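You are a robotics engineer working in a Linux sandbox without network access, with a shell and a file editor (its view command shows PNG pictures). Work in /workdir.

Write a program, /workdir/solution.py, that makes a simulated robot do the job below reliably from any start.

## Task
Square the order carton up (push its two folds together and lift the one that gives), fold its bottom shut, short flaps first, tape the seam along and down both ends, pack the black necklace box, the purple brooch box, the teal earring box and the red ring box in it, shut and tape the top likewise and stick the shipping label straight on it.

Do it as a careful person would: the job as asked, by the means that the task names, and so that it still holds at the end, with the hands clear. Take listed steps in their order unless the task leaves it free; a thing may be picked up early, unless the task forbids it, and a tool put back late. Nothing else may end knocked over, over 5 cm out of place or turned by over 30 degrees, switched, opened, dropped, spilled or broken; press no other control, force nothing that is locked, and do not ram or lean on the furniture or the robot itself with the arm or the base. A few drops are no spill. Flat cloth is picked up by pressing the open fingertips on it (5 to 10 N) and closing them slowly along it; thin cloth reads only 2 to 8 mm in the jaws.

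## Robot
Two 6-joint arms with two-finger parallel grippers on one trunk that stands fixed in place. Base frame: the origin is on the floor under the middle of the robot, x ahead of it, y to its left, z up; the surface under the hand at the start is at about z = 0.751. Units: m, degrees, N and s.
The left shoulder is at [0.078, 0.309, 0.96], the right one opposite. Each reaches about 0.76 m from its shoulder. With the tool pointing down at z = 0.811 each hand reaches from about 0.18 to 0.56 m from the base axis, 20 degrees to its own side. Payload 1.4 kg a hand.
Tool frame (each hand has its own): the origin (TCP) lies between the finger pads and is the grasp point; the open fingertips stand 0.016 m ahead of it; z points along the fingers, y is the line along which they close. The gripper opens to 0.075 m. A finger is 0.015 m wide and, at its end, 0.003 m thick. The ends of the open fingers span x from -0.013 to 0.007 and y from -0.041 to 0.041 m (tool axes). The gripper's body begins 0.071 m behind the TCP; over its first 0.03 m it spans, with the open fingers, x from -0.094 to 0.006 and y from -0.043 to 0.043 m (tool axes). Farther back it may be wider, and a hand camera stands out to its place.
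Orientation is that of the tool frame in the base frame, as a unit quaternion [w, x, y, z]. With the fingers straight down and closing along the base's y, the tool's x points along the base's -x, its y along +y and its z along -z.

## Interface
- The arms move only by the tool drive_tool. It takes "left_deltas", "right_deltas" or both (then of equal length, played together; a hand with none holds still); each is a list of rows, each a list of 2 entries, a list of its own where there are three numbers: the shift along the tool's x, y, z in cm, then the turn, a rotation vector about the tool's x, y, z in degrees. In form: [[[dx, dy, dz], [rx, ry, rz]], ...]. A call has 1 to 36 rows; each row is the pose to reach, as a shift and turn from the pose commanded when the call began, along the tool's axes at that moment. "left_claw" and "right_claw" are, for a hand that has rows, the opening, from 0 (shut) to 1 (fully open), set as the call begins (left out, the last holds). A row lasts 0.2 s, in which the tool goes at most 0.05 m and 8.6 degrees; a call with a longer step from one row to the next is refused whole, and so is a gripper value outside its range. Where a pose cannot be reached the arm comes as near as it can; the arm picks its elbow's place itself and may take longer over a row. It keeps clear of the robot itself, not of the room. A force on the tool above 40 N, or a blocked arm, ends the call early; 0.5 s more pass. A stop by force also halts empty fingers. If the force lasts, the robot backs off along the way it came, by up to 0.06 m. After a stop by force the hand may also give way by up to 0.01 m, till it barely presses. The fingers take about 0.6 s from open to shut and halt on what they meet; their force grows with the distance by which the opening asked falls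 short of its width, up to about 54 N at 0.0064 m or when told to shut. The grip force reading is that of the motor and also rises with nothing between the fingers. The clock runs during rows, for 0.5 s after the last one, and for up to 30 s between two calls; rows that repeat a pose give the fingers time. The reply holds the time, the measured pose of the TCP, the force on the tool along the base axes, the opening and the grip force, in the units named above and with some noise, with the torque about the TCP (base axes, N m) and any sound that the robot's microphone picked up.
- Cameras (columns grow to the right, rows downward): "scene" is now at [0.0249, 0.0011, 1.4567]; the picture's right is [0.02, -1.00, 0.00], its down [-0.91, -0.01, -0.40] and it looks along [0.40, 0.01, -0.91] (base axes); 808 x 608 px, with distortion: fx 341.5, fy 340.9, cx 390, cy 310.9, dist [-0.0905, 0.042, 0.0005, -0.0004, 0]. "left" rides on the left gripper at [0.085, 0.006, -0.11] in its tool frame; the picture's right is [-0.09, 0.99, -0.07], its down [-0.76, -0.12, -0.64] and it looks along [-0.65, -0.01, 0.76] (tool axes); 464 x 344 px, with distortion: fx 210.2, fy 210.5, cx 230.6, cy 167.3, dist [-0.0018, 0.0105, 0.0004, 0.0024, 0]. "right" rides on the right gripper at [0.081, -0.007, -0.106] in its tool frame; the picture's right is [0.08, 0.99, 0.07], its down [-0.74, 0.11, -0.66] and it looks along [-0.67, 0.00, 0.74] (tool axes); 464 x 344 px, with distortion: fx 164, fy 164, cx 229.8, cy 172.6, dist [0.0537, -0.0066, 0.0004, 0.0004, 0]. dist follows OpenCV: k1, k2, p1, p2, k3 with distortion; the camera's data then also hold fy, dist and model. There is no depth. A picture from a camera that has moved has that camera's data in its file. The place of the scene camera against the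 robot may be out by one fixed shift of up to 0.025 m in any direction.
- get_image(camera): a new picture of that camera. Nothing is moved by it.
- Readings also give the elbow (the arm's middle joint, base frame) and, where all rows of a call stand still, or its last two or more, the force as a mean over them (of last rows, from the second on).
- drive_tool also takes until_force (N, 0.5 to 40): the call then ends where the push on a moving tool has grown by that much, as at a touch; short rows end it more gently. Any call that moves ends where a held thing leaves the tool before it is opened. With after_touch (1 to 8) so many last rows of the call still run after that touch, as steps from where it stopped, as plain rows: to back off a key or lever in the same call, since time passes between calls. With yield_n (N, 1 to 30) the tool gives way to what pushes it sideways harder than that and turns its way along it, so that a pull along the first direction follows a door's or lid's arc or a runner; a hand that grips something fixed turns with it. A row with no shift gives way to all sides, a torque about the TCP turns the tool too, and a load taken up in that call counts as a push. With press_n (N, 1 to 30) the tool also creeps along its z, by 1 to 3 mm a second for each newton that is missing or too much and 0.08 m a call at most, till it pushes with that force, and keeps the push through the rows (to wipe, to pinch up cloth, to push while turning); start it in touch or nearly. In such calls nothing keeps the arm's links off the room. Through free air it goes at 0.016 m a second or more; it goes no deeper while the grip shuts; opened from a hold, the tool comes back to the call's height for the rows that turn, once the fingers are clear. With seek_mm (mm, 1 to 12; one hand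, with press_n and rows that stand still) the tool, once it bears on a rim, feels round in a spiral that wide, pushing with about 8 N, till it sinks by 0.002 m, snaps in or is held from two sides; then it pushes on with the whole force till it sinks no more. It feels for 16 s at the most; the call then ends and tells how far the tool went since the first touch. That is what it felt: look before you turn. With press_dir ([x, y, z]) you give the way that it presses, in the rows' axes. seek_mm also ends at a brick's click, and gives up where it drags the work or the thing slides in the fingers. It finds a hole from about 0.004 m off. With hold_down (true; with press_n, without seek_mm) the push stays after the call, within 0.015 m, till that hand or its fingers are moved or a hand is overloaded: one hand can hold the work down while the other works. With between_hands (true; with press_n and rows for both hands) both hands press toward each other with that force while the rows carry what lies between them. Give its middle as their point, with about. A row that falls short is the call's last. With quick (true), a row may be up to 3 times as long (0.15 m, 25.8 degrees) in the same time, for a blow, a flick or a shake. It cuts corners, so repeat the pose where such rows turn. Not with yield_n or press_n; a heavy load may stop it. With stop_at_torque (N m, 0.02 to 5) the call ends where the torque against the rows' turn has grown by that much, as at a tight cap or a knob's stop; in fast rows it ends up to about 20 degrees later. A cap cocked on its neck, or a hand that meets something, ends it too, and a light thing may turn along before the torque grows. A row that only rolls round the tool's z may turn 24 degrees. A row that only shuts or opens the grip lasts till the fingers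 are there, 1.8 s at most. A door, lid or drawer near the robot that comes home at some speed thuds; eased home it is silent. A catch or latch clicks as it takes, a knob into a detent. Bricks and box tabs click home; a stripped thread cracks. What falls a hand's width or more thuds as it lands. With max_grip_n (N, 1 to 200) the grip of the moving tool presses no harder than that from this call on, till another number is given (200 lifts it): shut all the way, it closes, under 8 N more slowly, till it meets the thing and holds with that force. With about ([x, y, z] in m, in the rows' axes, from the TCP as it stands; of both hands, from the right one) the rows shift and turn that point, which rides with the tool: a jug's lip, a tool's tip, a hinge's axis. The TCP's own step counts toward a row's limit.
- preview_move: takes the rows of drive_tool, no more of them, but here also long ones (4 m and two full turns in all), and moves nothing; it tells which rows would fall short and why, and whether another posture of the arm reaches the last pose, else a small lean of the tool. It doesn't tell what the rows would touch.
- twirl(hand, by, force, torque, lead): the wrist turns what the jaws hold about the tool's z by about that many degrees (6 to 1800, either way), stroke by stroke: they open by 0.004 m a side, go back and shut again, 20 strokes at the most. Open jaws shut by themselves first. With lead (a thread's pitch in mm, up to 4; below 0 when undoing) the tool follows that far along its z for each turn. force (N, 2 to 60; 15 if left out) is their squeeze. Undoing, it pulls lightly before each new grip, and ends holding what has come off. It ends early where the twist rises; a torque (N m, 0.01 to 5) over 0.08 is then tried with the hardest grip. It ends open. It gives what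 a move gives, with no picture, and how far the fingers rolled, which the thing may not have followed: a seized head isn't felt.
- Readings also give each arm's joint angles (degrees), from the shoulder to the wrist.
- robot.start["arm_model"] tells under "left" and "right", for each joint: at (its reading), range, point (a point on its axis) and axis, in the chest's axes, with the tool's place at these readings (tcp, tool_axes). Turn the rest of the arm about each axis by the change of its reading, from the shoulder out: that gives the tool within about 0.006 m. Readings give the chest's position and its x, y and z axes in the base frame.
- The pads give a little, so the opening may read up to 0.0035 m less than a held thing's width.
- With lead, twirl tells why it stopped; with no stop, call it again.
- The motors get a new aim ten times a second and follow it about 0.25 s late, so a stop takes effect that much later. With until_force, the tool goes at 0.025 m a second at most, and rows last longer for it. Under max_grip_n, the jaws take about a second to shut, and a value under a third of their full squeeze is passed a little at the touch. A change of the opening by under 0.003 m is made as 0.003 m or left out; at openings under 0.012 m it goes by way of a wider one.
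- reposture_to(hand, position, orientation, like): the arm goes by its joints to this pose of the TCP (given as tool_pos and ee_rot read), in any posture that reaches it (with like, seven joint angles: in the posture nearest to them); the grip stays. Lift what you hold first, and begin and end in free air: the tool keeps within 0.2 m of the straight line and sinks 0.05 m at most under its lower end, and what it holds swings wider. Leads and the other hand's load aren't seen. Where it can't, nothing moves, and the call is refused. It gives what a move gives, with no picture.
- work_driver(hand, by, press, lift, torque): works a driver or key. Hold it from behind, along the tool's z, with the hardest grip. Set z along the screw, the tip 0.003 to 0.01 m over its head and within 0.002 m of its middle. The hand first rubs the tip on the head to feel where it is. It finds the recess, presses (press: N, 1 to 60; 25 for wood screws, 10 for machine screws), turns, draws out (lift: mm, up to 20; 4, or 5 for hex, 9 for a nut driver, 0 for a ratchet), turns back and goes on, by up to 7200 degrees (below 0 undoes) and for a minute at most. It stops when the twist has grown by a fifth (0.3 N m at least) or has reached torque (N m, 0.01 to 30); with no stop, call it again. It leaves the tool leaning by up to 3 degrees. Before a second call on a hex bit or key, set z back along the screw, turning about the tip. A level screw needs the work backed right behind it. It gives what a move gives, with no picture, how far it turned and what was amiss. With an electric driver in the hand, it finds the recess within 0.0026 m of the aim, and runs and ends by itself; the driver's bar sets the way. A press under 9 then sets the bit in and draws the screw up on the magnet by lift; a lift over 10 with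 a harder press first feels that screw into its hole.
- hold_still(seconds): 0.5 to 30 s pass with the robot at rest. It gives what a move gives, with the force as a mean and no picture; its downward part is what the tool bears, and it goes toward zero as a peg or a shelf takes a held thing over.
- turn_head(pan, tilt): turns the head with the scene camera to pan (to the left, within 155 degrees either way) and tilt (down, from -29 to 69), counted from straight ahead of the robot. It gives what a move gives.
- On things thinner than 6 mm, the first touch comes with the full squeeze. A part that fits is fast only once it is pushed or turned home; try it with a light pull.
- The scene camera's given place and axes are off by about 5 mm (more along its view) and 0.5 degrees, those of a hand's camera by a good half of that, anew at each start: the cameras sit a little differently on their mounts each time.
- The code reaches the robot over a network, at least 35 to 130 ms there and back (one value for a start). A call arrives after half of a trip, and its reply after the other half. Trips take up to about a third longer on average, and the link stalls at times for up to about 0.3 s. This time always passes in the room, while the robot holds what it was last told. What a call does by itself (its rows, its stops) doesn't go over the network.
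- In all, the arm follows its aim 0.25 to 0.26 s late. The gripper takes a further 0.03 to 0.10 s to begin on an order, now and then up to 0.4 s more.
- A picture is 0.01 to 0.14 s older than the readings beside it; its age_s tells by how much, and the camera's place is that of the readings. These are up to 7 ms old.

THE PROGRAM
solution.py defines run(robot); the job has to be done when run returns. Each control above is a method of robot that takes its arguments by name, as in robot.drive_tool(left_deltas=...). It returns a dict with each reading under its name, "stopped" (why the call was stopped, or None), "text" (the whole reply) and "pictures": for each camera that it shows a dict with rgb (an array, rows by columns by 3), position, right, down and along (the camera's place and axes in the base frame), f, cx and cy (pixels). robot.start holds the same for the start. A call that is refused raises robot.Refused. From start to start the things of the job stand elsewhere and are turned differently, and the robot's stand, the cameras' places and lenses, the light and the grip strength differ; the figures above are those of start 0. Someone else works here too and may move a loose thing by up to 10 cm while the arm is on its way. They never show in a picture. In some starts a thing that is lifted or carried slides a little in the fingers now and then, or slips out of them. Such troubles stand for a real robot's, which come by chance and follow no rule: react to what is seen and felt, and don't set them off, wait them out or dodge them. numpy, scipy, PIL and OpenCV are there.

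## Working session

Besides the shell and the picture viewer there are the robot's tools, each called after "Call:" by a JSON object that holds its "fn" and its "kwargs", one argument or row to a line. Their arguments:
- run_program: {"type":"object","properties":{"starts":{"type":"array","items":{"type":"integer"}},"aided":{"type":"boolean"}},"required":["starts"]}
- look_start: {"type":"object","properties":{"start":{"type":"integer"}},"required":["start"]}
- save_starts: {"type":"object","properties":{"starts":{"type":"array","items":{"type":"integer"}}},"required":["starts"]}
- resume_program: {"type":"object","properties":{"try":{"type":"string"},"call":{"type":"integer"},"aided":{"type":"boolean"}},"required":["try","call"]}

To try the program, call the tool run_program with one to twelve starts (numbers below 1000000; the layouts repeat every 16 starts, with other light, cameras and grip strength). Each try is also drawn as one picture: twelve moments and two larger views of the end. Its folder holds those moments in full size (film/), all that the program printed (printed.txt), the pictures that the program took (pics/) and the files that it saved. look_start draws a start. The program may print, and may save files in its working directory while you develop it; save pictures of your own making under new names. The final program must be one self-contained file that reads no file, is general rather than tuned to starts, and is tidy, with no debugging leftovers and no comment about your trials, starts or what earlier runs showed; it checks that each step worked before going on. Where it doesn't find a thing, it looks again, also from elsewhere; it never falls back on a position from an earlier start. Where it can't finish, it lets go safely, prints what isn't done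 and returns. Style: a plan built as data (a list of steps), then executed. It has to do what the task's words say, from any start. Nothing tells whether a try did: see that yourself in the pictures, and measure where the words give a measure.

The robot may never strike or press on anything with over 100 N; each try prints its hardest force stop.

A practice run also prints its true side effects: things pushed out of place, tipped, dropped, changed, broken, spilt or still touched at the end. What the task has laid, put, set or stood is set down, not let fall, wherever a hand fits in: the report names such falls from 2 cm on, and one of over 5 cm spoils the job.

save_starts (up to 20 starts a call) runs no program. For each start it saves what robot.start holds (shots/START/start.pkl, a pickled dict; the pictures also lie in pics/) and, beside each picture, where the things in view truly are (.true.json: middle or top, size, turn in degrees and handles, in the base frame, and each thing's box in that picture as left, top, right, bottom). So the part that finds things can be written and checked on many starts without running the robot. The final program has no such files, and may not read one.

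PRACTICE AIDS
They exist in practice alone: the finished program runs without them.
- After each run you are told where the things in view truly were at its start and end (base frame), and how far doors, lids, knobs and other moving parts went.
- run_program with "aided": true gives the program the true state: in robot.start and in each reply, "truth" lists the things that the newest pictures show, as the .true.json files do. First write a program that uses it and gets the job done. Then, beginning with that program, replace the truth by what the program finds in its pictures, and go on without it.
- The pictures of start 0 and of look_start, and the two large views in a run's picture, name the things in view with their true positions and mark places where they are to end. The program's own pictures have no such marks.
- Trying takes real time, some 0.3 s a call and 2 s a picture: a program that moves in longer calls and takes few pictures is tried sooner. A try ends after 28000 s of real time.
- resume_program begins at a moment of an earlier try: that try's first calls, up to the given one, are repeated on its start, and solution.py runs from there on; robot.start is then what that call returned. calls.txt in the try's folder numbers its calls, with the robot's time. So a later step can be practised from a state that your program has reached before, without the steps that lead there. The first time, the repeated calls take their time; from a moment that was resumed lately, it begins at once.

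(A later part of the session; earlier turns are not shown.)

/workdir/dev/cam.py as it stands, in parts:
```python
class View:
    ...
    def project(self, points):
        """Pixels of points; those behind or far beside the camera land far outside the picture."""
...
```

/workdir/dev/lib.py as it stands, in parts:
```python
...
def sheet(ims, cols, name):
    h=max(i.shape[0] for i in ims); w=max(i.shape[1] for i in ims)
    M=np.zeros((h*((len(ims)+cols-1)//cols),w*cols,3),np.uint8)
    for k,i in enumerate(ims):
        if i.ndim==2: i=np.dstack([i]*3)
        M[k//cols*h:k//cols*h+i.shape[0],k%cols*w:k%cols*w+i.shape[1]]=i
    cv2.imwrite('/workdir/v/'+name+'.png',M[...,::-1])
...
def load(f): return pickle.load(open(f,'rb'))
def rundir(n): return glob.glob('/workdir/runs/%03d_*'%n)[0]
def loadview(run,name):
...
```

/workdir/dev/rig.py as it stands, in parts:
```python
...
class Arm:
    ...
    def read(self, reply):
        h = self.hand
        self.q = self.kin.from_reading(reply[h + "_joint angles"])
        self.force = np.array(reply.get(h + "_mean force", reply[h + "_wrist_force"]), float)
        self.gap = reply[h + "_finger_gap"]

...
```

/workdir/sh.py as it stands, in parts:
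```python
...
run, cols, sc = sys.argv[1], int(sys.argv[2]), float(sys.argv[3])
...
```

```bash
cd /workdir && cat dev/tape.py dev/sight_gun.py dev/pack.py dev/label.py
```

```text
# ---------------------------------------------------------------- taping

GUN_GRASP = np.array([-0.078, -0.025, -0.008]), turn(Y, -25) @ frame(-Z, x=X)
GUN_WEIGHT, HOLD_DOWN = 4.0, 20.0

# The roller's way: along the seam from its middle, height over the lid, the gun's tilt,
# the push along and up, and the length of a row.
UP_THE_FIRST_END = [(-0.121, -0.062, 85, 0, 0, 0.01), (-0.121, -0.06, 85, 2.5, 0.3, 0.001), (-0.121, -0.056, 85, 4.7, 0.5, 0.001),
                    (-0.121, -0.05, 85, 4.7, 0.5, 0.003), (-0.121, -0.04, 85, 4.7, 0.5, 0.003), (-0.121, -0.025, 85, 4.7, 0.5, 0.003),
                    (-0.121, -0.008, 85, 4.7, 0.5, 0.005), (-0.121, -0.005, 85, 0.5, 0.5, 0.001), (-0.122, 0.014, 85, 0, 0.8, 0.005),
                    (-0.099, 0.014, 85, 0.4, 0, 0.005), (-0.096, 0.011, 85, 0.4, -4.8, 0.001), (-0.008, 0.011, 80, 0.4, -5.2, 0.007)]
ALONG_THE_REST = [(0.097, 0.011, 42, 0.3, -5, 0.01), (0.1, 0.011, 41, 0.3, -0.5, 0.002), (0.126, 0.014, 36, 0.5, 0, 0.006),
                  (0.126, -0.012, 33, 0, -0.5, 0.006)]
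DOWN_THE_OTHER_END = [(0.12, -0.012, 33, -5, -0.3, 0.0015), (0.12, -0.068, 33, -5, -0.6, 0.005)]


def take_gun(job):
    room, arm = job.room, job.arm["right"]
    for _ in range(4):
        gun = job.gun
        poses = [(gun.at(GUN_GRASP[0]), turn(Z, askew) @ gun.R @ GUN_GRASP[1]) for askew in range(35)]
        pose = max(poses, key=lambda p: min(3, arm.margin(p), arm.margin(raised(p, 0.07))))
        job.go("right", raised(pose, 0.07), 0.06)
        if np.linalg.norm(see_gun(job).at(GUN_GRASP[0]) - pose[0]) < 0.005:
            break
    job.move({"right": pose}, step=0.015)
    job.jaws("right", 0, rows=4, max_grip_n=200)
    check(0.018 < arm.gap < 0.028, "the tape gun's handle is not between the fingers")
    arm.weight, arm.weight_at = GUN_WEIGHT, GUN_GRASP[1].T @ ([-0.005, -0.012, 0] - GUN_GRASP[0])
    room.carry("right", "gun")
    job.move({"right": raised(pose, 0.1)}, step=0.015)


def tape_seam(job):
    """Roll the tape up one end, along the seam and down the other end, and cut it there."""
    room, c, left, right = job.room, job.carton, job.arm["left"], job.arm["right"]
    way, across, lid = -c.R[:, 0], c.R[:, 1], c.p + (DEPTH / 2 + 0.002) * Z
    held = see_held_gun(job)
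    right.at = held.at(Gun.ROLLER)

    def roller(s, z, tilt, *_):
        nose = turn(across, tilt) @ -way
        R = np.c_[nose, cross(nose, across), -across] @ held.R.T
        return lid + s * way + z * Z - R @ right.at, R

    def roll(rows):
        for row in rows:
            job.move({"right": roller(*row)}, step=row[5], push={"right": row[3] * way + row[4] * Z})
            p, R = right.pose; d = p + R @ right.at - lid; a = (R @ held.R)[:, 0]
            log('   roller s %.0f c %.0f z %.0f tilt %.0f' % (1000 * d @ way, 1000 * d @ across, 1000 * d[2], math.degrees(math.atan2(-a[2], -a @ way))), 'F', np.round([right.felt @ way, right.felt @ across, right.felt[2]], 1))

    def beside(x):
        return touch(lid + 0.056 * across + x[2] * way, -Z, turn(Z, x[0]) @ leaning(-across, x[1]) @ turn(Z, x[3]))

    cut = (0.12, -0.068, 54)
    swept = [room.balls("right", right.ahead(right.joints(roller(*row)), NONE)) for row in (*ALONG_THE_REST, cut)]
    blocks = np.vstack([room.blocks(["carton"]), block(lid + 0.15 * Z, c.R, [0.7, 0.05, 0.3])])

    def hindrance(x):
        cost = room.squeeze({"left": beside(x)}, 0, blocks, snug=c.blocks())
        if cost > 8:
            return cost + 8
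        arm = link_balls(left.kin, left.ahead(left.joints(beside(x)), -14 * Z))
        return cost + 4 * max(0, 1 - min(room.between(arm, balls) for balls in swept) / 0.02) ** 2

    x, _ = tune(hindrance, [45, 70, 0.03, 0], [12, 6, 0.004, 15], 5, 15)
    job.go("right", roller(-0.15, -0.062, 85))
    held = see_held_gun(job)
    right.at = held.at(Gun.ROLLER)
    roll([(-0.14, -0.062, 85, 0, 0, 0.015)])
    job.bear(left=-HOLD_DOWN * Z)
    roll(UP_THE_FIRST_END)
    job.bear(left=NONE, right=-6 * Z)
    job.move({"left": [raised(left.aim, 0.015), raised(beside(x), 0.015), beside(x)]}, step=0.015, claws={"left": 0})
    job.bear(left=-7 * Z)
    roll(ALONG_THE_REST)
    job.bear(left=2 * way - HOLD_DOWN * Z)
    roll(DOWN_THE_OTHER_END)
    job.rig.look('scene')
    for tilt in (42, 50, 57):
        roll([(*cut[:2], tilt, -3.5, 0, 0.006)])
        if job.heard("snap"):
            break
    roll([(0.15, -0.06, tilt, 0, 0, 0.008)])
    job.bear(left=NONE)
    job.move({"left": (left.aim[0] + 0.04 * (Z + across), left.aim[1])})
    roll([(0.16, 0.05, tilt, 0, 0, 0.025)])
    right.at = TIP


def put_gun_back(job):
    room, arm, home = job.room, job.arm["right"], job.gun_home
    held = see_held_gun(job)
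    middle = np.array([-0.039, 0, 0])
    poses = [(home.at(middle) - R @ held.at(middle), R) for R in (turn(Z, askew) @ home.R @ held.R.T for askew in range(25))]
    pose = max(poses, key=lambda p: min(3, arm.margin(p), arm.margin(raised(p, 0.07))))
    job.go("right", raised(pose, 0.07))
    job.move({"right": raised(pose, 0.004)}, step=0.015)
    arm.weight = 0.0
    job.move({"right": pose}, rest=1)
    job.jaws("right", 0.045)
    room.drop("right")
    job.move({"right": raised(pose, 0.07)})
    job.gun = Gun(pose[0] + pose[1] @ held.p, pose[1] @ held.R)
    see_gun(job)
    job.park()


def circle(radius, z, n=90):
    """Points round the z axis; given several radii, rows of points along spokes."""
    a = np.linspace(0, 2 * math.pi, n, endpoint=False)
    x, y = np.multiply.outer(np.cos(a), radius), np.multiply.outer(np.sin(a), radius)
    return np.stack([x, y, np.full(x.shape, z)], -1)


def redness(view):
    return colour_planes(view) @ np.float32([0, 1, -0.6])


def hub_contrast(view, red, gun):
    """How much redder the picture is on the gun's hub than round it."""
    spokes = view.project(gun.at(circle(np.array([0.032, 0.039]), Gun.HUB[2], 40)))
    spokes = spokes[view.inside(spokes).all(1)]
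    return np.mean(sample(red, spokes) @ [1, -1]) if len(spokes) > 8 else 0.0


def fit_hub(view, model, x, spread):
    """Move a model gun onto the dark groove round its hub. Returns it and how far the groove is from round."""
    red = cv2.GaussianBlur(view.rgb[..., 0].astype(np.float32), (0, 0), 0.7)
    for reach in (0.004, 0.003):
        spokes = view.project(model(x).at(circle(Gun.GROOVE + np.linspace(-reach, reach, 61), Gun.HUB[2], 180)))
        spokes = spokes[view.inside(spokes, 4).all(1)]
        if len(spokes) < 30:
            return model(x), 1.0
        light = sample(red, spokes)
        dark = np.maximum(1e-3, (0.6 * np.minimum(light[:, 0], light[:, -1]) + 0.4 * light.min(1))[:, None] - light)
        rays = view.rays((spokes * dark[..., None]).sum(1) / dark.sum(1)[:, None])

        def misses(x):
            gun = model(x)
            eye, d = (view.p - gun.at(Gun.HUB)) @ gun.R, rays @ gun.R
            return np.linalg.norm(eye - d * (eye[2] / d[:, 2:]), axis=1) - Gun.GROOVE

        x = least_squares(lambda y: np.r_[misses(y) / 0.0001, 0.3 * y / spread], x, x_scale=spread, loss="soft_l1").x
    return model(x), np.median(np.abs(misses(x)))


def see_held_gun(job):
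    """The gun's place in the right hand's axes."""
    view = job.rig.look("right")
    (p, R), red = view.tool, redness(view)

    def model(x):
        S = R @ GUN_GRASP[1].T
        return Gun(p + S @ (x[:3] - GUN_GRASP[0]), S @ turn(Y, x[3]))

    guesses = [np.array([a, 0, c, 0]) / 1000 for a in range(-18, 19, 2) for c in range(-39, 28, 3)]
    gun, miss = fit_hub(view, model, max(guesses, key=lambda x: hub_contrast(view, red, model(x))), np.array([0.01, 0.004, 0.015, 6]))
    log('  held', np.round(1000 * ((gun.p - p) @ R @ GUN_GRASP[1].T + GUN_GRASP[0]), 1), rotvec(GUN_GRASP[1] @ R.T @ gun.R), '%.3f mm' % (1000 * miss), '%.2f' % hub_contrast(view, red, gun))
    check(miss < 0.0003 and hub_contrast(view, red, gun) > 0.2, "the tape gun is not in the hand")
    return Gun((gun.p - p) @ R, R.T @ gun.R)


# ---------------------------------------------------------------- packing

# Where a box is set down in the carton (along, across), at which end the hand's camera is, the hand's pitch and lean,
# the grip's offset from the box's middle, and how far the box is then slid across.
Slot = namedtuple("Slot", "along across end pitch lean offset slide")
SLOTS = {"black necklace box": Slot(-0.03, 0.01, -1, 16, 11, -0.007, -0.052),
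         "purple brooch box": Slot(-0.048, 0.02, -1, 15, 17, -0.02, 0),
         "teal earring box": Slot(0.052, 0.015, 1, 17, 13, -0.014, 0.03),
         "red ring box": Slot(0.068, -0.014, 1, 7, -7, -0.003, 0)}
BOX_GRIP, BOX_ROOM = 18, 0.022


def box_grasp(box, way, pitch, offset, lean=0.0, deep=0.0):
    R = turn(Z, way) @ box.R
    return box.p + R @ [offset, 0, box.size[2] / 2 - deep], R @ turn(X, lean) @ turn(Y, -pitch) @ frame(-Z, x=X)


def grasp_ways(box):
    return range(0, 360, 90 if box.size[0] == box.size[1] else 180)


def grasp_cost(job, hand, name, box, pose):
    room = job.room
    others, table = room.blocks([name, "table"]), np.array(room.things["table"])
    return sum(room.squeeze({hand: p}, min(FULL_GAP, box.size[1] + BOX_ROOM), others, 0.015, table) for p in (pose, raised(pose, 0.06)))


def grasp_to_pack(job, name, box):
    holds = [(way, SLOTS[name].pitch, SLOTS[name].offset, 0, -0.002) for way in grasp_ways(box)]
    return min((grasp_cost(job, "right", name, box, box_grasp(box, *hold)), hold) for hold in holds)


def grasp_to_pass(job, name, box):
    found = [(tune(lambda x: grasp_cost(job, "left", name, box, box_grasp(box, way, *x)),
                   [-10, 0, 0], [15, (box.size[0] - 0.04) / 6, 5], 4, 12), way) for way in grasp_ways(box)]
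    return min((cost, (way, *x)) for (x, cost), way in found)


def check_held(job, hand, name):
    check(abs(job.arm[hand].gap + 0.001 - job.boxes[name].size[1]) < 0.005, f"the {name} is not between the fingers")


def pick_box(job, hand, name, choose):
    for _ in range(4):
        box = job.boxes[name]
        hold = choose(job, name, box)[1]
        job.go(hand, raised(box_grasp(box, *hold), 0.06), min(FULL_GAP, box.size[1] + BOX_ROOM))
        pose = box_grasp(see_box(job, name, hand), *hold)
        if (np.array(apart(pose, box_grasp(box, *hold))) < [0.01, 8]).all():
            break
    else:
        raise Trouble(f"the {name} does not lie still")
    job.move({hand: [raised(pose, 0.035), pose]}, step=0.015)
    job.jaws(hand, 0, max_grip_n=BOX_GRIP)
    check_held(job, hand, name)
    job.room.carry(hand, name)
    job.move({hand: raised(pose, 0.05)}, step=0.015)
    return hold


def pass_box(job, name):
    """The left hand sets a box down where the right one can take it."""
    hold, box = pick_box(job, "left", name, grasp_to_pass), job.boxes[name]

    def laid(x):
        return Block([x[0], x[1], box.p[2]], turn(Z, x[2]), box.size)

    x, _ = tune(lambda x: (grasp_cost(job, "left", name, laid(x), box_grasp(laid(x), 0, *hold[1:3])) + grasp_to_pack(job, name, laid(x))[0]
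                           + job.crowding(laid(x), name)), [0.38, 0.0, 140], [0.015, 0.03, 30], 5, 15)
    pose = box_grasp(laid(x), 0, *hold[1:3])
    job.go("left", raised(pose, 0.05))
    check_held(job, "left", name)
    job.move({"left": pose}, step=0.012)
    job.jaws("left", box.size[1] + 0.018, max_grip_n=200)
    job.room.drop("left")
    job.move({"left": raised(pose, 0.05)})
    job.note(name, laid(x))
    job.park("left")
    see_box(job, name)


def pack_box(job, name):
    slot = SLOTS[name]
    if grasp_to_pack(job, name, see_box(job, name))[0] > 2:
        pass_box(job, name)
    c = see_carton(job)
    pick_box(job, "right", name, grasp_to_pack)
    _, width, height = job.boxes[name].size

    def inside(along, across, up, lean, behind):
        R = turn(X, lean)
        return (c.p + c.R @ ([along, across, up - DEPTH / 2 - 0.002] + R[:, 2] * behind),
                c.R @ R @ turn(Y, -slot.end * slot.pitch) @ frame(-Z, x=slot.end * X))

    def fingertip(across, up=0.0):
        return inside(slot.along - slot.end * 0.006, across, height - 0.004 + up, 3 + 280 * across, TIP[2])

    along, low = slot.along + slot.end * slot.offset, 0.013 + abs(math.sin(math.radians(slot.lean))) * width / 2 + height / 2
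    way_in = [inside(*key, height / 2 + 0.002) for key in (
        (along - 0.1 * slot.along, 0, 0.19 + height / 2, 8), (along, slot.across / 2, low + 0.07, (slot.lean + 8) / 2),
        (along, slot.across, low + 0.025, slot.lean), (along, slot.across, low, slot.lean))]
    job.go("right", way_in[0])
    check_held(job, "right", name)
    job.move({"right": way_in[1:]}, step=0.012)
    job.jaws("right", width + 0.011, max_grip_n=200)
    job.room.drop("right")
    job.move({"right": way_in[2]}, step=0.012)
    if slot.slide:
        side = np.sign(slot.slide)
        first, last = slot.across - side * (width / 2 + 0.011), slot.across + slot.slide - side * (width / 2 + 0.004)
        job.move({"right": fingertip(slot.across, 0.026)}, step=0.01)
        job.jaws("right", 0)
        job.move({"right": [fingertip(first, 0.026), fingertip(first)]}, step=0.01)
        if side > 0:
            job.move({"right": [fingertip(last), fingertip(last - 0.006, 0.025)]}, step=0.01)
        else:
            for k in (0.35, 0.7, 1):
                spread = inside(slot.along + 0.006, first + k * (0.016 - first), height - 0.004, 13 - 5 * k, TIP[2])
                job.move({"right": spread}, step=0.004, claws={"right": 0.95 * k})
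            job.jaws("right", 0.03)
    job.move({"right": way_in[1::-1]}, step=0.02)
    check(is_packed(job, name), f"the {name} is not in the carton")
    job.park("right")


# ---------------------------------------------------------------- the label

LABEL_BITE = 0.014


def pinch_label(point, way, askew, pitch, gap=0.0):
    """The left hand's pose with its lower fingertip at a point."""
    R = leaning(turn(Z, askew) @ way, pitch) @ turn(Z, -90)
    return point - R @ (TIP + gap / 2 * Y), R


def take_label(job):
    """Pinch the label where it stands out from the feeder. Returns the angle between it and the fingers."""
    room, label = job.room, see_label(job)
    way = label.R[:, 0] * np.sign(label.R[0, 0])
    grip, blocks = label.p - (LABEL[0] / 2 - LABEL_BITE) * way, room.blocks(["label", "feeder"])
    x, _ = tune(lambda x: sum(room.squeeze({"left": pinch_label(grip - back * way, way, *x)}, 0.03, blocks) for back in (0, 0.04)),
                [0, 80], [8, 5], 4, 15)
    job.go("left", pinch_label(grip - 0.045 * way, way, *x), 0.03)
    check(np.linalg.norm(see_label(job).p - label.p) < 0.006, "the label has been moved")
    job.move({"left": pinch_label(grip, way, *x)}, step=0.01)
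    job.rig.settle("left")
    job.jaws("left", 0, rows=4, max_grip_n=200)
    del room.things["label"]
    job.move({"left": pinch_label(grip + 0.05 * Z, way, *x)}, step=0.006)
    job.move({"left": pinch_label(grip + 0.11 * Z, way, x[0], 77)}, step=0.015)
    return x[0]


def stick_label(job):
    """The left hand lays the label on the lid, far edge first; the right pins it while the left peels off, and presses it on."""
    room, c = job.room, see_carton(job)
    u, v = c.R[:, 0], c.R[:, 1]
    spot, free = c.p + (DEPTH / 2 + 0.002) * Z - 0.025 * v, LABEL[0] - LABEL_BITE
    askew, amiss = take_label(job), NONE

    def lay(slope, pitch, shift=NONE, gap=0.0):
        tip = spot + LABEL[0] / 2 * u - turn(v, slope) @ u * free
        return pinch_label(tip + shift - amiss, u, askew, pitch, gap)

    def press(x, along, across=0.0, up=0.0):
        return touch(spot + along * u + across * v + up * Z, -Z, leaning(turn(Z, x[0]) @ X, x[1]) @ turn(Z, x[2]))

    for _ in range(3):
        job.move({"left": lay(28, 77, 0.02 * Z)})
        p, R = job.arm["left"].pose
        far_edge, yaw = see_held_label(job, p + R @ TIP, u)
        error, twist = (far_edge - spot - LABEL[0] / 2 * u) * LEVEL, yaw - bearing(u)
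        if np.linalg.norm(error) < 0.004 and abs(twist) < 1.5:
            break
        askew, amiss = askew - twist, amiss + error - free * math.radians(twist) * v
    blocks = room.blocks(["carton"])
    x, _ = tune(lambda x: room.squeeze({"left": lay(3, 66), "right": press(x, 0.025)}, 0, blocks), [20, 10, 0], [30, 15, 40], 4, 15)
    job.move({"left": [lay(28, 77), lay(20, 74), lay(12, 70), lay(7, 67), lay(4, 66)]}, step=0.005)
    job.go("right", press(x, 0.025, 0, 0.04), 0)
    job.move({"right": press(x, 0.025)}, step=0.012)
    job.bear(right=-6 * Z)
    job.move({"left": lay(3, 66, gap=0.014)}, claws={"left": 0.016 / FULL_GAP}, rest=2)
    job.move({"left": lay(3, 66, -0.04 * u, 0.016)}, step=0.004)
    job.move({"left": lay(3, 66, 0.03 * Z - 0.07 * u, 0.016)})
    job.park("left")
    job.bear(right=NONE)
    job.move({"right": press(x, 0.025, 0, 0.008)})
    dabs = [(along, across, up) for along in np.linspace(0.047, -0.047, 6) for across in (-0.018, 0.018) for up in (0.008, 0, 0, 0, 0, 0.008)]
    job.move({"right": [press(x, *dab) for dab in dabs]}, push={"right": [NONE, NONE, -7 * Z, -7 * Z, NONE, NONE] * (len(dabs) // 6)})
    job.move({"right": press(x, *dabs[-1][:2], 0.05)})
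    job.park()
```

```bash
cd /workdir; cat dev/exp42.py dev/exp38.py dev/exp39.py; cat sh.py lg; ls runs | tail -25; ls runs/060_start16
```

```text
def run(robot):
    job = Job(Counted(robot)); note_truth(robot.start); t = time.time()
    views, points = survey(job.rig); z0 = table_height(points)
    job.room = Room(job.rig, z0); job.park(); job.rig.look('scene')
    checkpoint(job.rig, 'surveyed %.4f %.0f s from %d' % (z0, time.time() - t, t % 10000), z0=z0, points=points)
    bye(job.rig)
def run(robot):
    job = resumed(robot, 55, 370, boxes=False)
    p, R = job.arm['right'].pose; S = R @ GUN_GRASP[1].T
    job.room.things['gun'] = Gun(p - S @ GUN_GRASP[0], S).blocks(); job.room.carry('right', 'gun')
    R = turn(Z, 34); job.gun_home = Gun(np.array([0.559, -0.454, 0.774]) + OFF + R @ [0.039, 0.008, 0], R)
    try:
      for f, a in ((tape_seam, ()), (put_gun_back, ())):
        t = time.process_time(); f(job, *a); mark(job, f.__name__ + ' %.1f' % (time.process_time() - t))
      c = see_carton(job); u = c.R[:, 0]
      peek(job.rig, job.room, 'right', c.p + 0.2 * u + 0.15 * Z - 0.04 * c.R[:, 1], c.p + 0.1 * u); job.park('right')
      peek(job.rig, job.room, 'left', c.p - 0.22 * u + 0.15 * Z, c.p - 0.1 * u); job.park('left'); mark(job, 'seen')
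    except Trouble as e: log('TROUBLE', e)
    bye(job.rig)
def run(robot):
    job = resumed(robot, 56, 396, base=(55, 370), boxes=False)
    c, right = job.carton, job.arm['right']
    way, across, lid = -c.R[:, 0], c.R[:, 1], c.p + (DEPTH / 2 + 0.002) * Z
    held = see_held_gun(job)
    def roller(s, z, tilt, *_):
        nose = turn(across, tilt) @ -way
        R = np.c_[nose, cross(nose, across), -across] @ held.R.T
        return lid + s * way + z * Z - R @ right.at, R
    def roll(rows):
        for row in rows:
            job.move({"right": roller(*row)}, step=row[5], push={"right": row[3] * way + row[4] * Z}, spin=3)
            p, R = right.pose; d = p + R @ right.at - lid; a = (R @ held.R)[:, 0]
            log('   roller s %.0f c %.0f z %.0f tilt %.0f' % (1000 * d @ way, 1000 * d @ across, 1000 * d[2], math.degrees(math.atan2(-a[2], -a @ way))), 'F', np.round([right.felt @ way, right.felt @ across, right.felt[2]], 1))
    roll([(0.122, -0.04, 33, -5, -0.3, 0.005)])
    for t in (40, 45, 49, 53, 57, 62, 67):
        roll([(0.122 + max(0, t - 48) * 0.0005, -0.04, t, -5, 0, 0.005)])
        if t in (45, 57): job.rig.look('scene')
        if job.heard('snap'): break
    job.rig.look('scene')
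    for s in (0.14, 0.15, 0.16, 0.17, 0.18, 0.2, 0.22):
        roll([(s, -0.04, t, 0, 0, 0.01)])
        if job.heard('snap'): break
    job.rig.look('scene')
    bye(job.rig)
#!/usr/bin/env python3
# ./sh.py run cols scale name[:x0,y0,x1,y1][:r] ...   -> v/m.png
import sys, glob, cv2, numpy as np
run, cols, sc = sys.argv[1], int(sys.argv[2]), float(sys.argv[3])
d = sorted(glob.glob('/workdir/runs/*'))[-1] if run == '-' else glob.glob('/workdir/runs/%03d_*' % int(run))[0]
ims = []
for a in sys.argv[4:]:
    p = a.split(':')
    for f in sorted(glob.glob(d + '/' + p[0] + '.png')):
        im = cv2.imread(f)
        for o in p[1:]:
            if o == 'r': im = im[::-1, ::-1]
            else: x0, y0, x1, y1 = map(int, o.split(',')); im = im[y0:y1, x0:x1]
        im = cv2.resize(im, None, fx=sc, fy=sc, interpolation=cv2.INTER_CUBIC if sc > 1 else cv2.INTER_AREA)
        cv2.putText(im, f.split('/')[-1][:-4], (3, 14), 0, 0.5, (0, 255, 255), 1); ims.append(im)
h = max(i.shape[0] for i in ims); w = max(i.shape[1] for i in ims)
M = np.zeros((h * ((len(ims) + cols - 1) // cols), w * cols, 3), np.uint8)
for k, i in enumerate(ims): M[k // cols * h:k // cols * h + i.shape[0], k % cols * w:k % cols * w + i.shape[1]] = i
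cv2.imwrite('/workdir/v/m.png', M); print(M.shape)
#!/bin/sh
d=$(ls -d /workdir/runs/*/ | tail -1); echo $d; cut -c1-${2:-260} $d/log.txt | tail -${1:-70}
051_start3
052_start3
053_start3
054_start3
055_start3
056_start3
057_start3
058_start3
059_start3
060_start16
060_start17
060_start18
060_start19
060_start20
060_start21
060_start22
060_start23
061_start24
061_start25
061_start26
061_start27
061_start28
061_start29
061_start30
061_start31
004l.pkl
004l.png
005r.pkl
005r.png
008l.pkl
008l.png
009r.pkl
009r.png
012l.pkl
012l.png
013r.pkl
013r.png
016l.pkl
016l.png
017r.pkl
017r.png
020l.pkl
020l.png
021r.pkl
021r.png
024l.pkl
024l.png
025r.pkl
025r.png
028l.pkl
028l.png
029r.pkl
029r.png
032l.pkl
032l.png
033r.pkl
033r.png
036l.pkl
036l.png
037r.pkl
037r.png
039s.pkl
039s.png
042s.pkl
042s.png
calls.pkl
calls.txt
ck42.pk
film
film.png
log.txt
pics
printed.txt
solution.py
```

```bash
cd /workdir && python3 - <<'E'
import re
s=open('dev/lib.py').read()
s=s.replace("def rundir(n): return glob.glob('/workdir/runs/%03d_*'%n)[0]","def rundir(n): return '/workdir/runs/%03d_start%d'%n if isinstance(n,tuple) else glob.glob('/workdir/runs/%03d_*'%n)[0]\ndef SV(k): return (60+k%16//8,16+k%16)")
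open('dev/lib.py','w').write(s)
s=open('sh.py').read()
s=s.replace("glob.glob('/workdir/runs/%03d_*' % int(run))[0]","glob.glob('/workdir/runs/%03d_start%s' % (int(run.split('/')[0]), (run.split('/') + ['*'])[1]))[0]")
open('sh.py','w').write(s)
E
cat > /tmp/a.py <<'E'
exec(open('/workdir/dev/lib.py').read())
ims=[]
for k in range(16):
    v=loadview(SV(k),'039s'); z0=load(rundir(SV(k))+'/ck42.pk')['extra']['z0']
    A,B=np.meshgrid(np.arange(0.6,-0.8,-0.003), np.arange(1.0,0.12,-0.003))
    px=v.project(np.stack([B,A,np.full(A.shape,z0)],-1)).astype(np.float32)
    im=cv2.remap(v.rgb,px,None,cv2.INTER_LINEAR); cv2.putText(im,str(k),(3,14),0,.5,(255,255,0))
    ims.append(im)
sheet(ims,4,'m')
E
python3 /tmp/a.py
```

```text
(no output)
```

View /workdir/v/m.png

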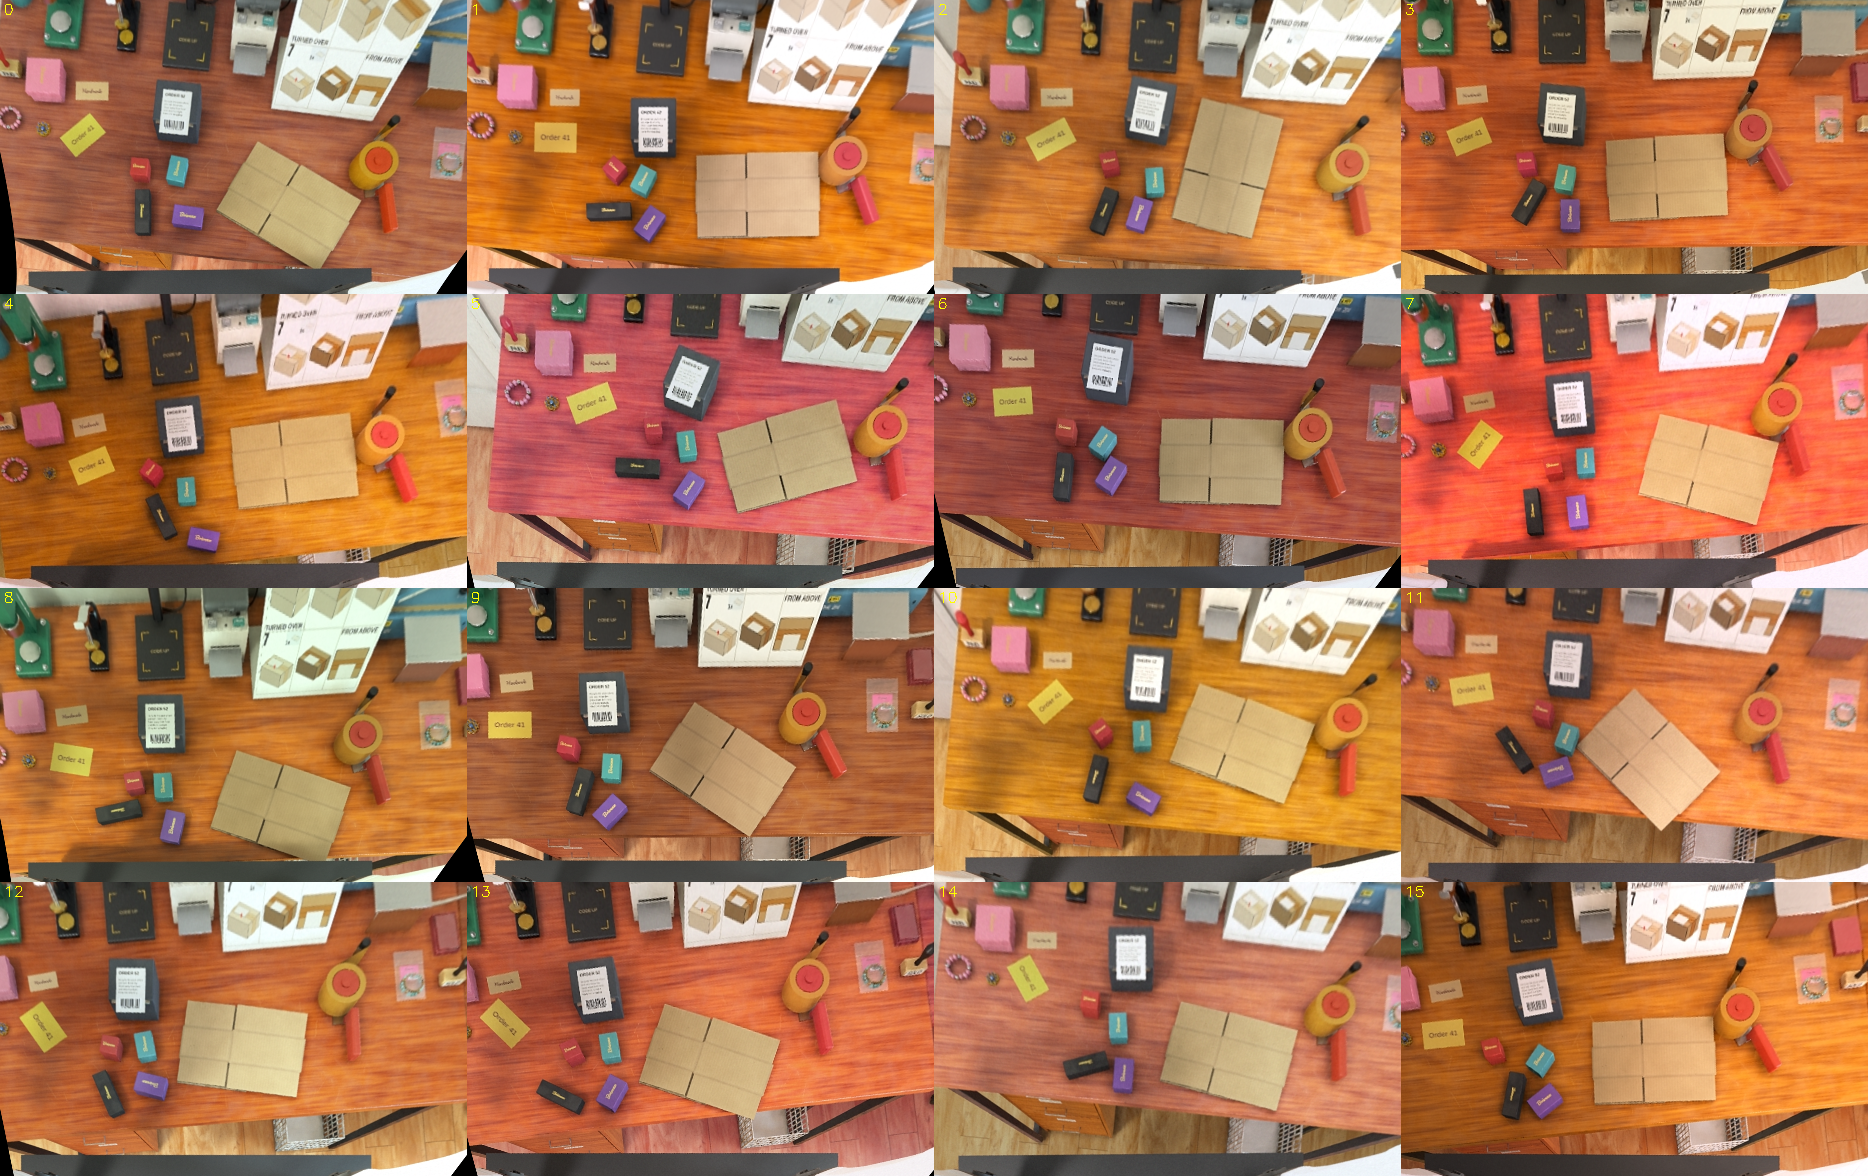

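```bash
cd /workdir && cut -c1-170 runs/056_start3/log.txt | grep -v "^PIC" | paste - - | cut -c1-250 | head -40; echo; cut -c1-170 runs/057_start3/log.txt | head -20
```

```text
  held [-0.1  1.1 -1.1] [0.    0.205 0.   ] 0.031 mm 0.69	  tune tape_seam [45 70 0.03 0] 0.0 
#372 t=603 r[577 -330 957] e[-3 0 -4] f[1 1 -1] g22.0  gun[0.59,-0.346,0.915] y-35 t91	  held [ 5.7  0.8 -3. ] [-0.     1.445  0.   ] 0.031 mm 0.79
#374 t=604 r[571 -323 962] e[-2 -1 -5] f[0 0 0] g21.7  gun[0.583,-0.34,0.92] y-52 t90	   roller s -137 c -4 z -67 tilt 86 F [-0.1  0.3  0.1]
#375 t=605 l[422 -168 854] e[-4 -2 0] f[0 0 -21] g40.0  	#376 t=606 r[560 -310 964] e[0 -1 -3] f[0 0 0] g21.7  gun[0.573,-0.327,0.922] y-48 t90
   roller s -121 c -3 z -65 tilt 85 F [0.  0.3 0.4]	#377 t=607 r[560 -309 968] e[0 -1 -1] f[-2 2 1] g21.7  gun[0.573,-0.327,0.925] y-47 t90
   roller s -121 c -1 z -61 tilt 85 F [ 2.6 -0.1  0.6]	#378 t=608 r[560 -307 971] e[0 1 -2] f[-4 3 2] g21.7 heard: rip gun[0.572,-0.326,0.929] y-48 t90
   roller s -119 c 0 z -58 tilt 85 F [ 4.8 -0.8  1.6]	#379 t=609 r[560 -307 977] e[0 1 -2] f[-4 3 2] g21.7 heard: rip gun[0.572,-0.326,0.934] y-47 t90
   roller s -119 c 0 z -52 tilt 85 F [ 4.9 -1.1  1.8]	#380 t=611 r[561 -307 985] e[0 1 -4] f[-4 3 2] g21.7 heard: snap, rip gun[0.573,-0.326,0.943] y-48 t90
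   roller s -119 c 0 z -43 tilt 85 F [ 4.9 -1.2  1.9]	#381 t=612 r[561 -307 1002] e[0 1 -2] f[-4 3 2] g21.7 heard: rip gun[0.573,-0.326,0.959] y-47 t90
   roller s -120 c 1 z -27 tilt 85 F [ 4.8 -0.9  1.6]	#382 t=614 r[561 -306 1019] e[0 2 -2] f[-5 3 2] g21.7 heard: rip gun[0.572,-0.325,0.976] y-46 t90
   roller s -120 c 2 z -10 tilt 85 F [ 5.  -1.6  2.1]	#383 t=615 r[560 -307 1023] e[0 1 -1] f[-1 0 1] g21.7  gun[0.573,-0.325,0.982] y-46 t90
   roller s -120 c -0 z -6 tilt 85 F [ 0.6 -0.6  1.5]	#384 t=616 r[562 -309 1044] e[1 1 1] f[-1 0 1] g21.7  gun[0.574,-0.325,1.003] y-42 t91
   roller s -123 c 1 z 15 tilt 85 F [ 0.2 -0.5  1.4]	#385 t=618 r[544 -289 1042] e[-2 3 -1] f[0 0 0] g21.7  gun[0.556,-0.306,1.0] y-43 t91
   roller s -93 c 0 z 14 tilt 86 F [ 0.1 -0.1  0.1]	#386 t=619 r[543 -289 1044] e[0 1 4] f[0 0 -6] g21.7 heard: rip gun[0.555,-0.306,1.0] y-42 t91
   roller s -94 c 2 z 15 tilt 85 F [ 0.2  0.4 -5.8]	#387 t=623 r[478 -213 1045] e[4 -1 5] f[-1 0 -5] g21.7 heard: rip, rip, rip gun[0.493,-0.234,1.004] y-43 t91
   roller s -16 c 5 z 16 tilt 79 F [ 0.8 -0.4 -5.1]	#388 t=624 l[424 -166 854] e[-2 0 0] f[0 0 -1] g40.0 r[477 -213 1046] e[3 -1 5] f[-1 0 -6] g21.7  
#389 t=626 l[483 -139 851] e[-2 1 -1] f[0 0 0] g0.0  	#390 t=627 l[484 -139 852] e[-2 1 0] f[0 0 -7] g0.0  
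#391 t=632 r[326 -50 1000] e[0 -3 0] f[0 0 -5] g21.7 heard: rip, rip, rip gun[0.358,-0.088,0.983] y-49 t90	   roller s 92 c -3 z 13 tilt 41 F [ 0.6  0.1 -5.4]
#392 t=634 r[321 -44 999] e[-1 -1 0] f[1 0 -1] g21.7  gun[0.353,-0.081,0.983] y-48 t90	   roller s 98 c -2 z 13 tilt 40 F [-0.3  0.8 -1.3]
#393 t=636 r[294 -11 989] e[-2 3 -2] f[0 0 0] g21.7  gun[0.328,-0.049,0.975] y-47 t91	   roller s 132 c 3 z 10 tilt 37 F [-0.2  0.2  0.2]
#394 t=637 r[290 -9 952] e[-2 1 -5] f[0 0 0] g21.7  gun[0.325,-0.048,0.941] y-48 t90	   roller s 129 c -0 z -18 tilt 33 F [-0.2 -0.2  0.1]
#395 t=639 l[479 -139 851] e[-7 1 -1] f[-1 1 -20] g0.0  	#396 t=640 r[294 -12 956] e[-2 2 -1] f[6 -4 -2] g21.7 heard: rip gun[0.327,-0.051,0.945] y-48 t90
   roller s 122 c -0 z -13 tilt 33 F [-7.1  1.8 -1.6]	#397 t=643 r[294 -12 900] e[-2 2 -1] f[5 -4 -1] g21.7 heard: rip, snap, rip gun[0.328,-0.051,0.889] y-48 t90
   roller s 122 c 1 z -69 tilt 33 F [-6.4  1.2 -1.2]	#399 t=644 r[309 -29 919] e[-1 1 -2] f[4 -3 -1] g21.7  gun[0.341,-0.066,0.9] y-48 t90
   roller s 122 c -0 z -70 tilt 42 F [-4.6  0.9 -1. ]	#400 t=646 r[324 -43 941] e[-1 4 4] f[5 -3 -3] g21.7  gun[0.354,-0.077,0.916] y-46 t92
   roller s 123 c 5 z -63 tilt 50 F [-5.2  1.4 -3.2]	#401 t=647 r[341 -54 961] e[2 8 15] f[5 -3 -5] g21.7  gun[0.369,-0.083,0.931] y-42 t94
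   roller s 125 c 18 z -53 tilt 57 F [-5.6  2.1 -5.2]	#402 t=649 r[317 -40 951] e[-2 0 -3] f[0 0 0] g21.7  gun[0.344,-0.07,0.921] y-48 t90
   roller s 152 c -2 z -64 tilt 57 F [-0.2 -0.1  0.2]	#403 t=650 l[480 -138 851] e[-5 1 -1] f[1 -1 -1] g0.0  
#404 t=651 l[514 -112 890] e[-1 0 -2] f[0 1 0] g0.0  gun[0.345,-0.07,0.921] y-48 t90	#405 t=653 r[311 -32 1063] e[-1 1 -1] f[0 0 0] g21.7 heard: snap gun[0.337,-0.061,1.033] y-47 t91
   roller s 162 c 0 z 48 tilt 57 F [-0.  -0.5  0.2]	CHECKPOINT tape_seam 1.1 405
  held [ 6.  -0.3 -2.4] [-0.     1.274  0.   ] 0.032 mm 0.71	#407 t=662 r[526 -482 861] e[-1 10 27] f[-1 0 1] g21.7  gun[0.556,-0.436,0.868] y38 t5
#408 t=662 r[526 -493 830] e[-2 0 -4] f[-1 0 1] g21.7  gun[0.559,-0.448,0.839] y34 t1	#409 t=664 r[526 -493 766] e[-2 -1 -2] f[0 0 0] g21.7  gun[0.561,-0.449,0.775] y33 t1
#410 t=665 r[526 -493 766] e[-1 -1 2] f[0 0 0] g21.7  gun[0.56,-0.449,0.774] y33 t1	#411 t=666 r[526 -493 765] e[-2 0 1] f[0 0 0] g44.7  gun[0.561,-0.449,0.774] y34 t0
#412 t=667 r[528 -493 834] e[1 -1 0] f[0 0 1] g44.7  	#414 t=671 l[320 416 1015] e[1 -1 -1] f[0 0 1] g0.0  
#415 t=673 r[266 -514 1018] e[0 -1 -1] f[0 0 1] g44.7  	CHECKPOINT put_gun_back 1.3 415
  carton [ 0.463 -0.211  0.791] -48.1 90.3 [90.3 90.  90.3 90. ]	  tune peek [3 46 58 81 4 -110] 8.5 
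peek [   2.756   46.466   57.572   81.201    4.296 -110.165] 8.535589578629224	#417 t=676 r[516 -308 891] e[0 1 -2] f[0 0 1] g44.7  
#420 t=680 r[265 -512 1016] e[-1 1 -3] f[0 0 1] g44.7  	  tune peek [-38 38 88 26 -28 -55] 2.4 
peek [-37.553  38.156  88.053  25.712 -27.604 -54.974] 2.3714335987696566	#421 t=684 l[384 -79 865] e[-1 2 -1] f[0 -1 0] g0.0  
#424 t=689 l[320 416 1014] e[1 -1 -2] f[0 0 1] g0.0  	CHECKPOINT seen 424

PIC 397r C[0.412,-0.261,0.794] y132 t90 ftf=90 gun[0.324,-0.051,0.948] y-50 t89 ktf=90 kw=90 label[0.592,0.126,0.82] y-123 t0 ltf=90 rtf=90 rw=90
  held [3.  1.8 0.7] [ 0.    -0.046  0.   ] 0.034 mm 0.61
#398 t=642 r[291 -19 927] e[0 -3 -3] f[3 -3 0] g21.7 heard: rip gun[0.32,-0.053,0.921] y-49 t89
   roller s 116 c -5 z -39 tilt 31 F [-4.5  0.5 -0.3]
#399 t=644 r[302 -31 943] e[0 -3 -3] f[3 -3 0] g21.7 heard: rip gun[0.331,-0.065,0.931] y-48 t90
   roller s 117 c -4 z -40 tilt 39 F [-4.6 -0.1 -0.4]
#400 t=645 r[312 -40 954] e[1 -3 -1] f[3 -3 0] g21.7  gun[0.34,-0.073,0.938] y-48 t90
   roller s 117 c -3 z -39 tilt 44 F [-4.5 -0.2 -0.4]
PIC 401s 
#402 t=646 r[319 -48 964] e[1 -2 1] f[3 -3 -1] g21.7  gun[0.346,-0.079,0.945] y-48 t91
   roller s 117 c -1 z -37 tilt 48 F [-4.5 -0.2 -0.7]
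#403 t=647 r[325 -56 970] e[1 -3 0] f[3 -3 -1] g21.7 heard: snap gun[0.351,-0.085,0.949] y-47 t91
   roller s 118 c -2 z -37 tilt 52 F [-4.6  0.3 -1. ]
PIC 404s 
#405 t=648 r[312 -41 966] e[-2 1 -3] f[-1 0 1] g21.7  gun[0.339,-0.07,0.943] y-47 t91
   roller s 143 c -1 z -44 tilt 54 F [ 0.1 -0.8  0.6]
#406 t=649 r[306 -34 966] e[-1 0 -3] f[-1 0 0] g21.7  gun[0.333,-0.062,0.944] y-47 t91
   roller s 152 c -1 z -44 tilt 53 F [ 0.2 -0.9  0.5]
#407 t=650 r[299 -26 966] e[-1 0 -3] f[0 0 0] g21.7  gun[0.326,-0.055,0.944] y-47 t91
   roller s 162 c -1 z -43 tilt 53 F [-0.1 -0.2  0.3]
```

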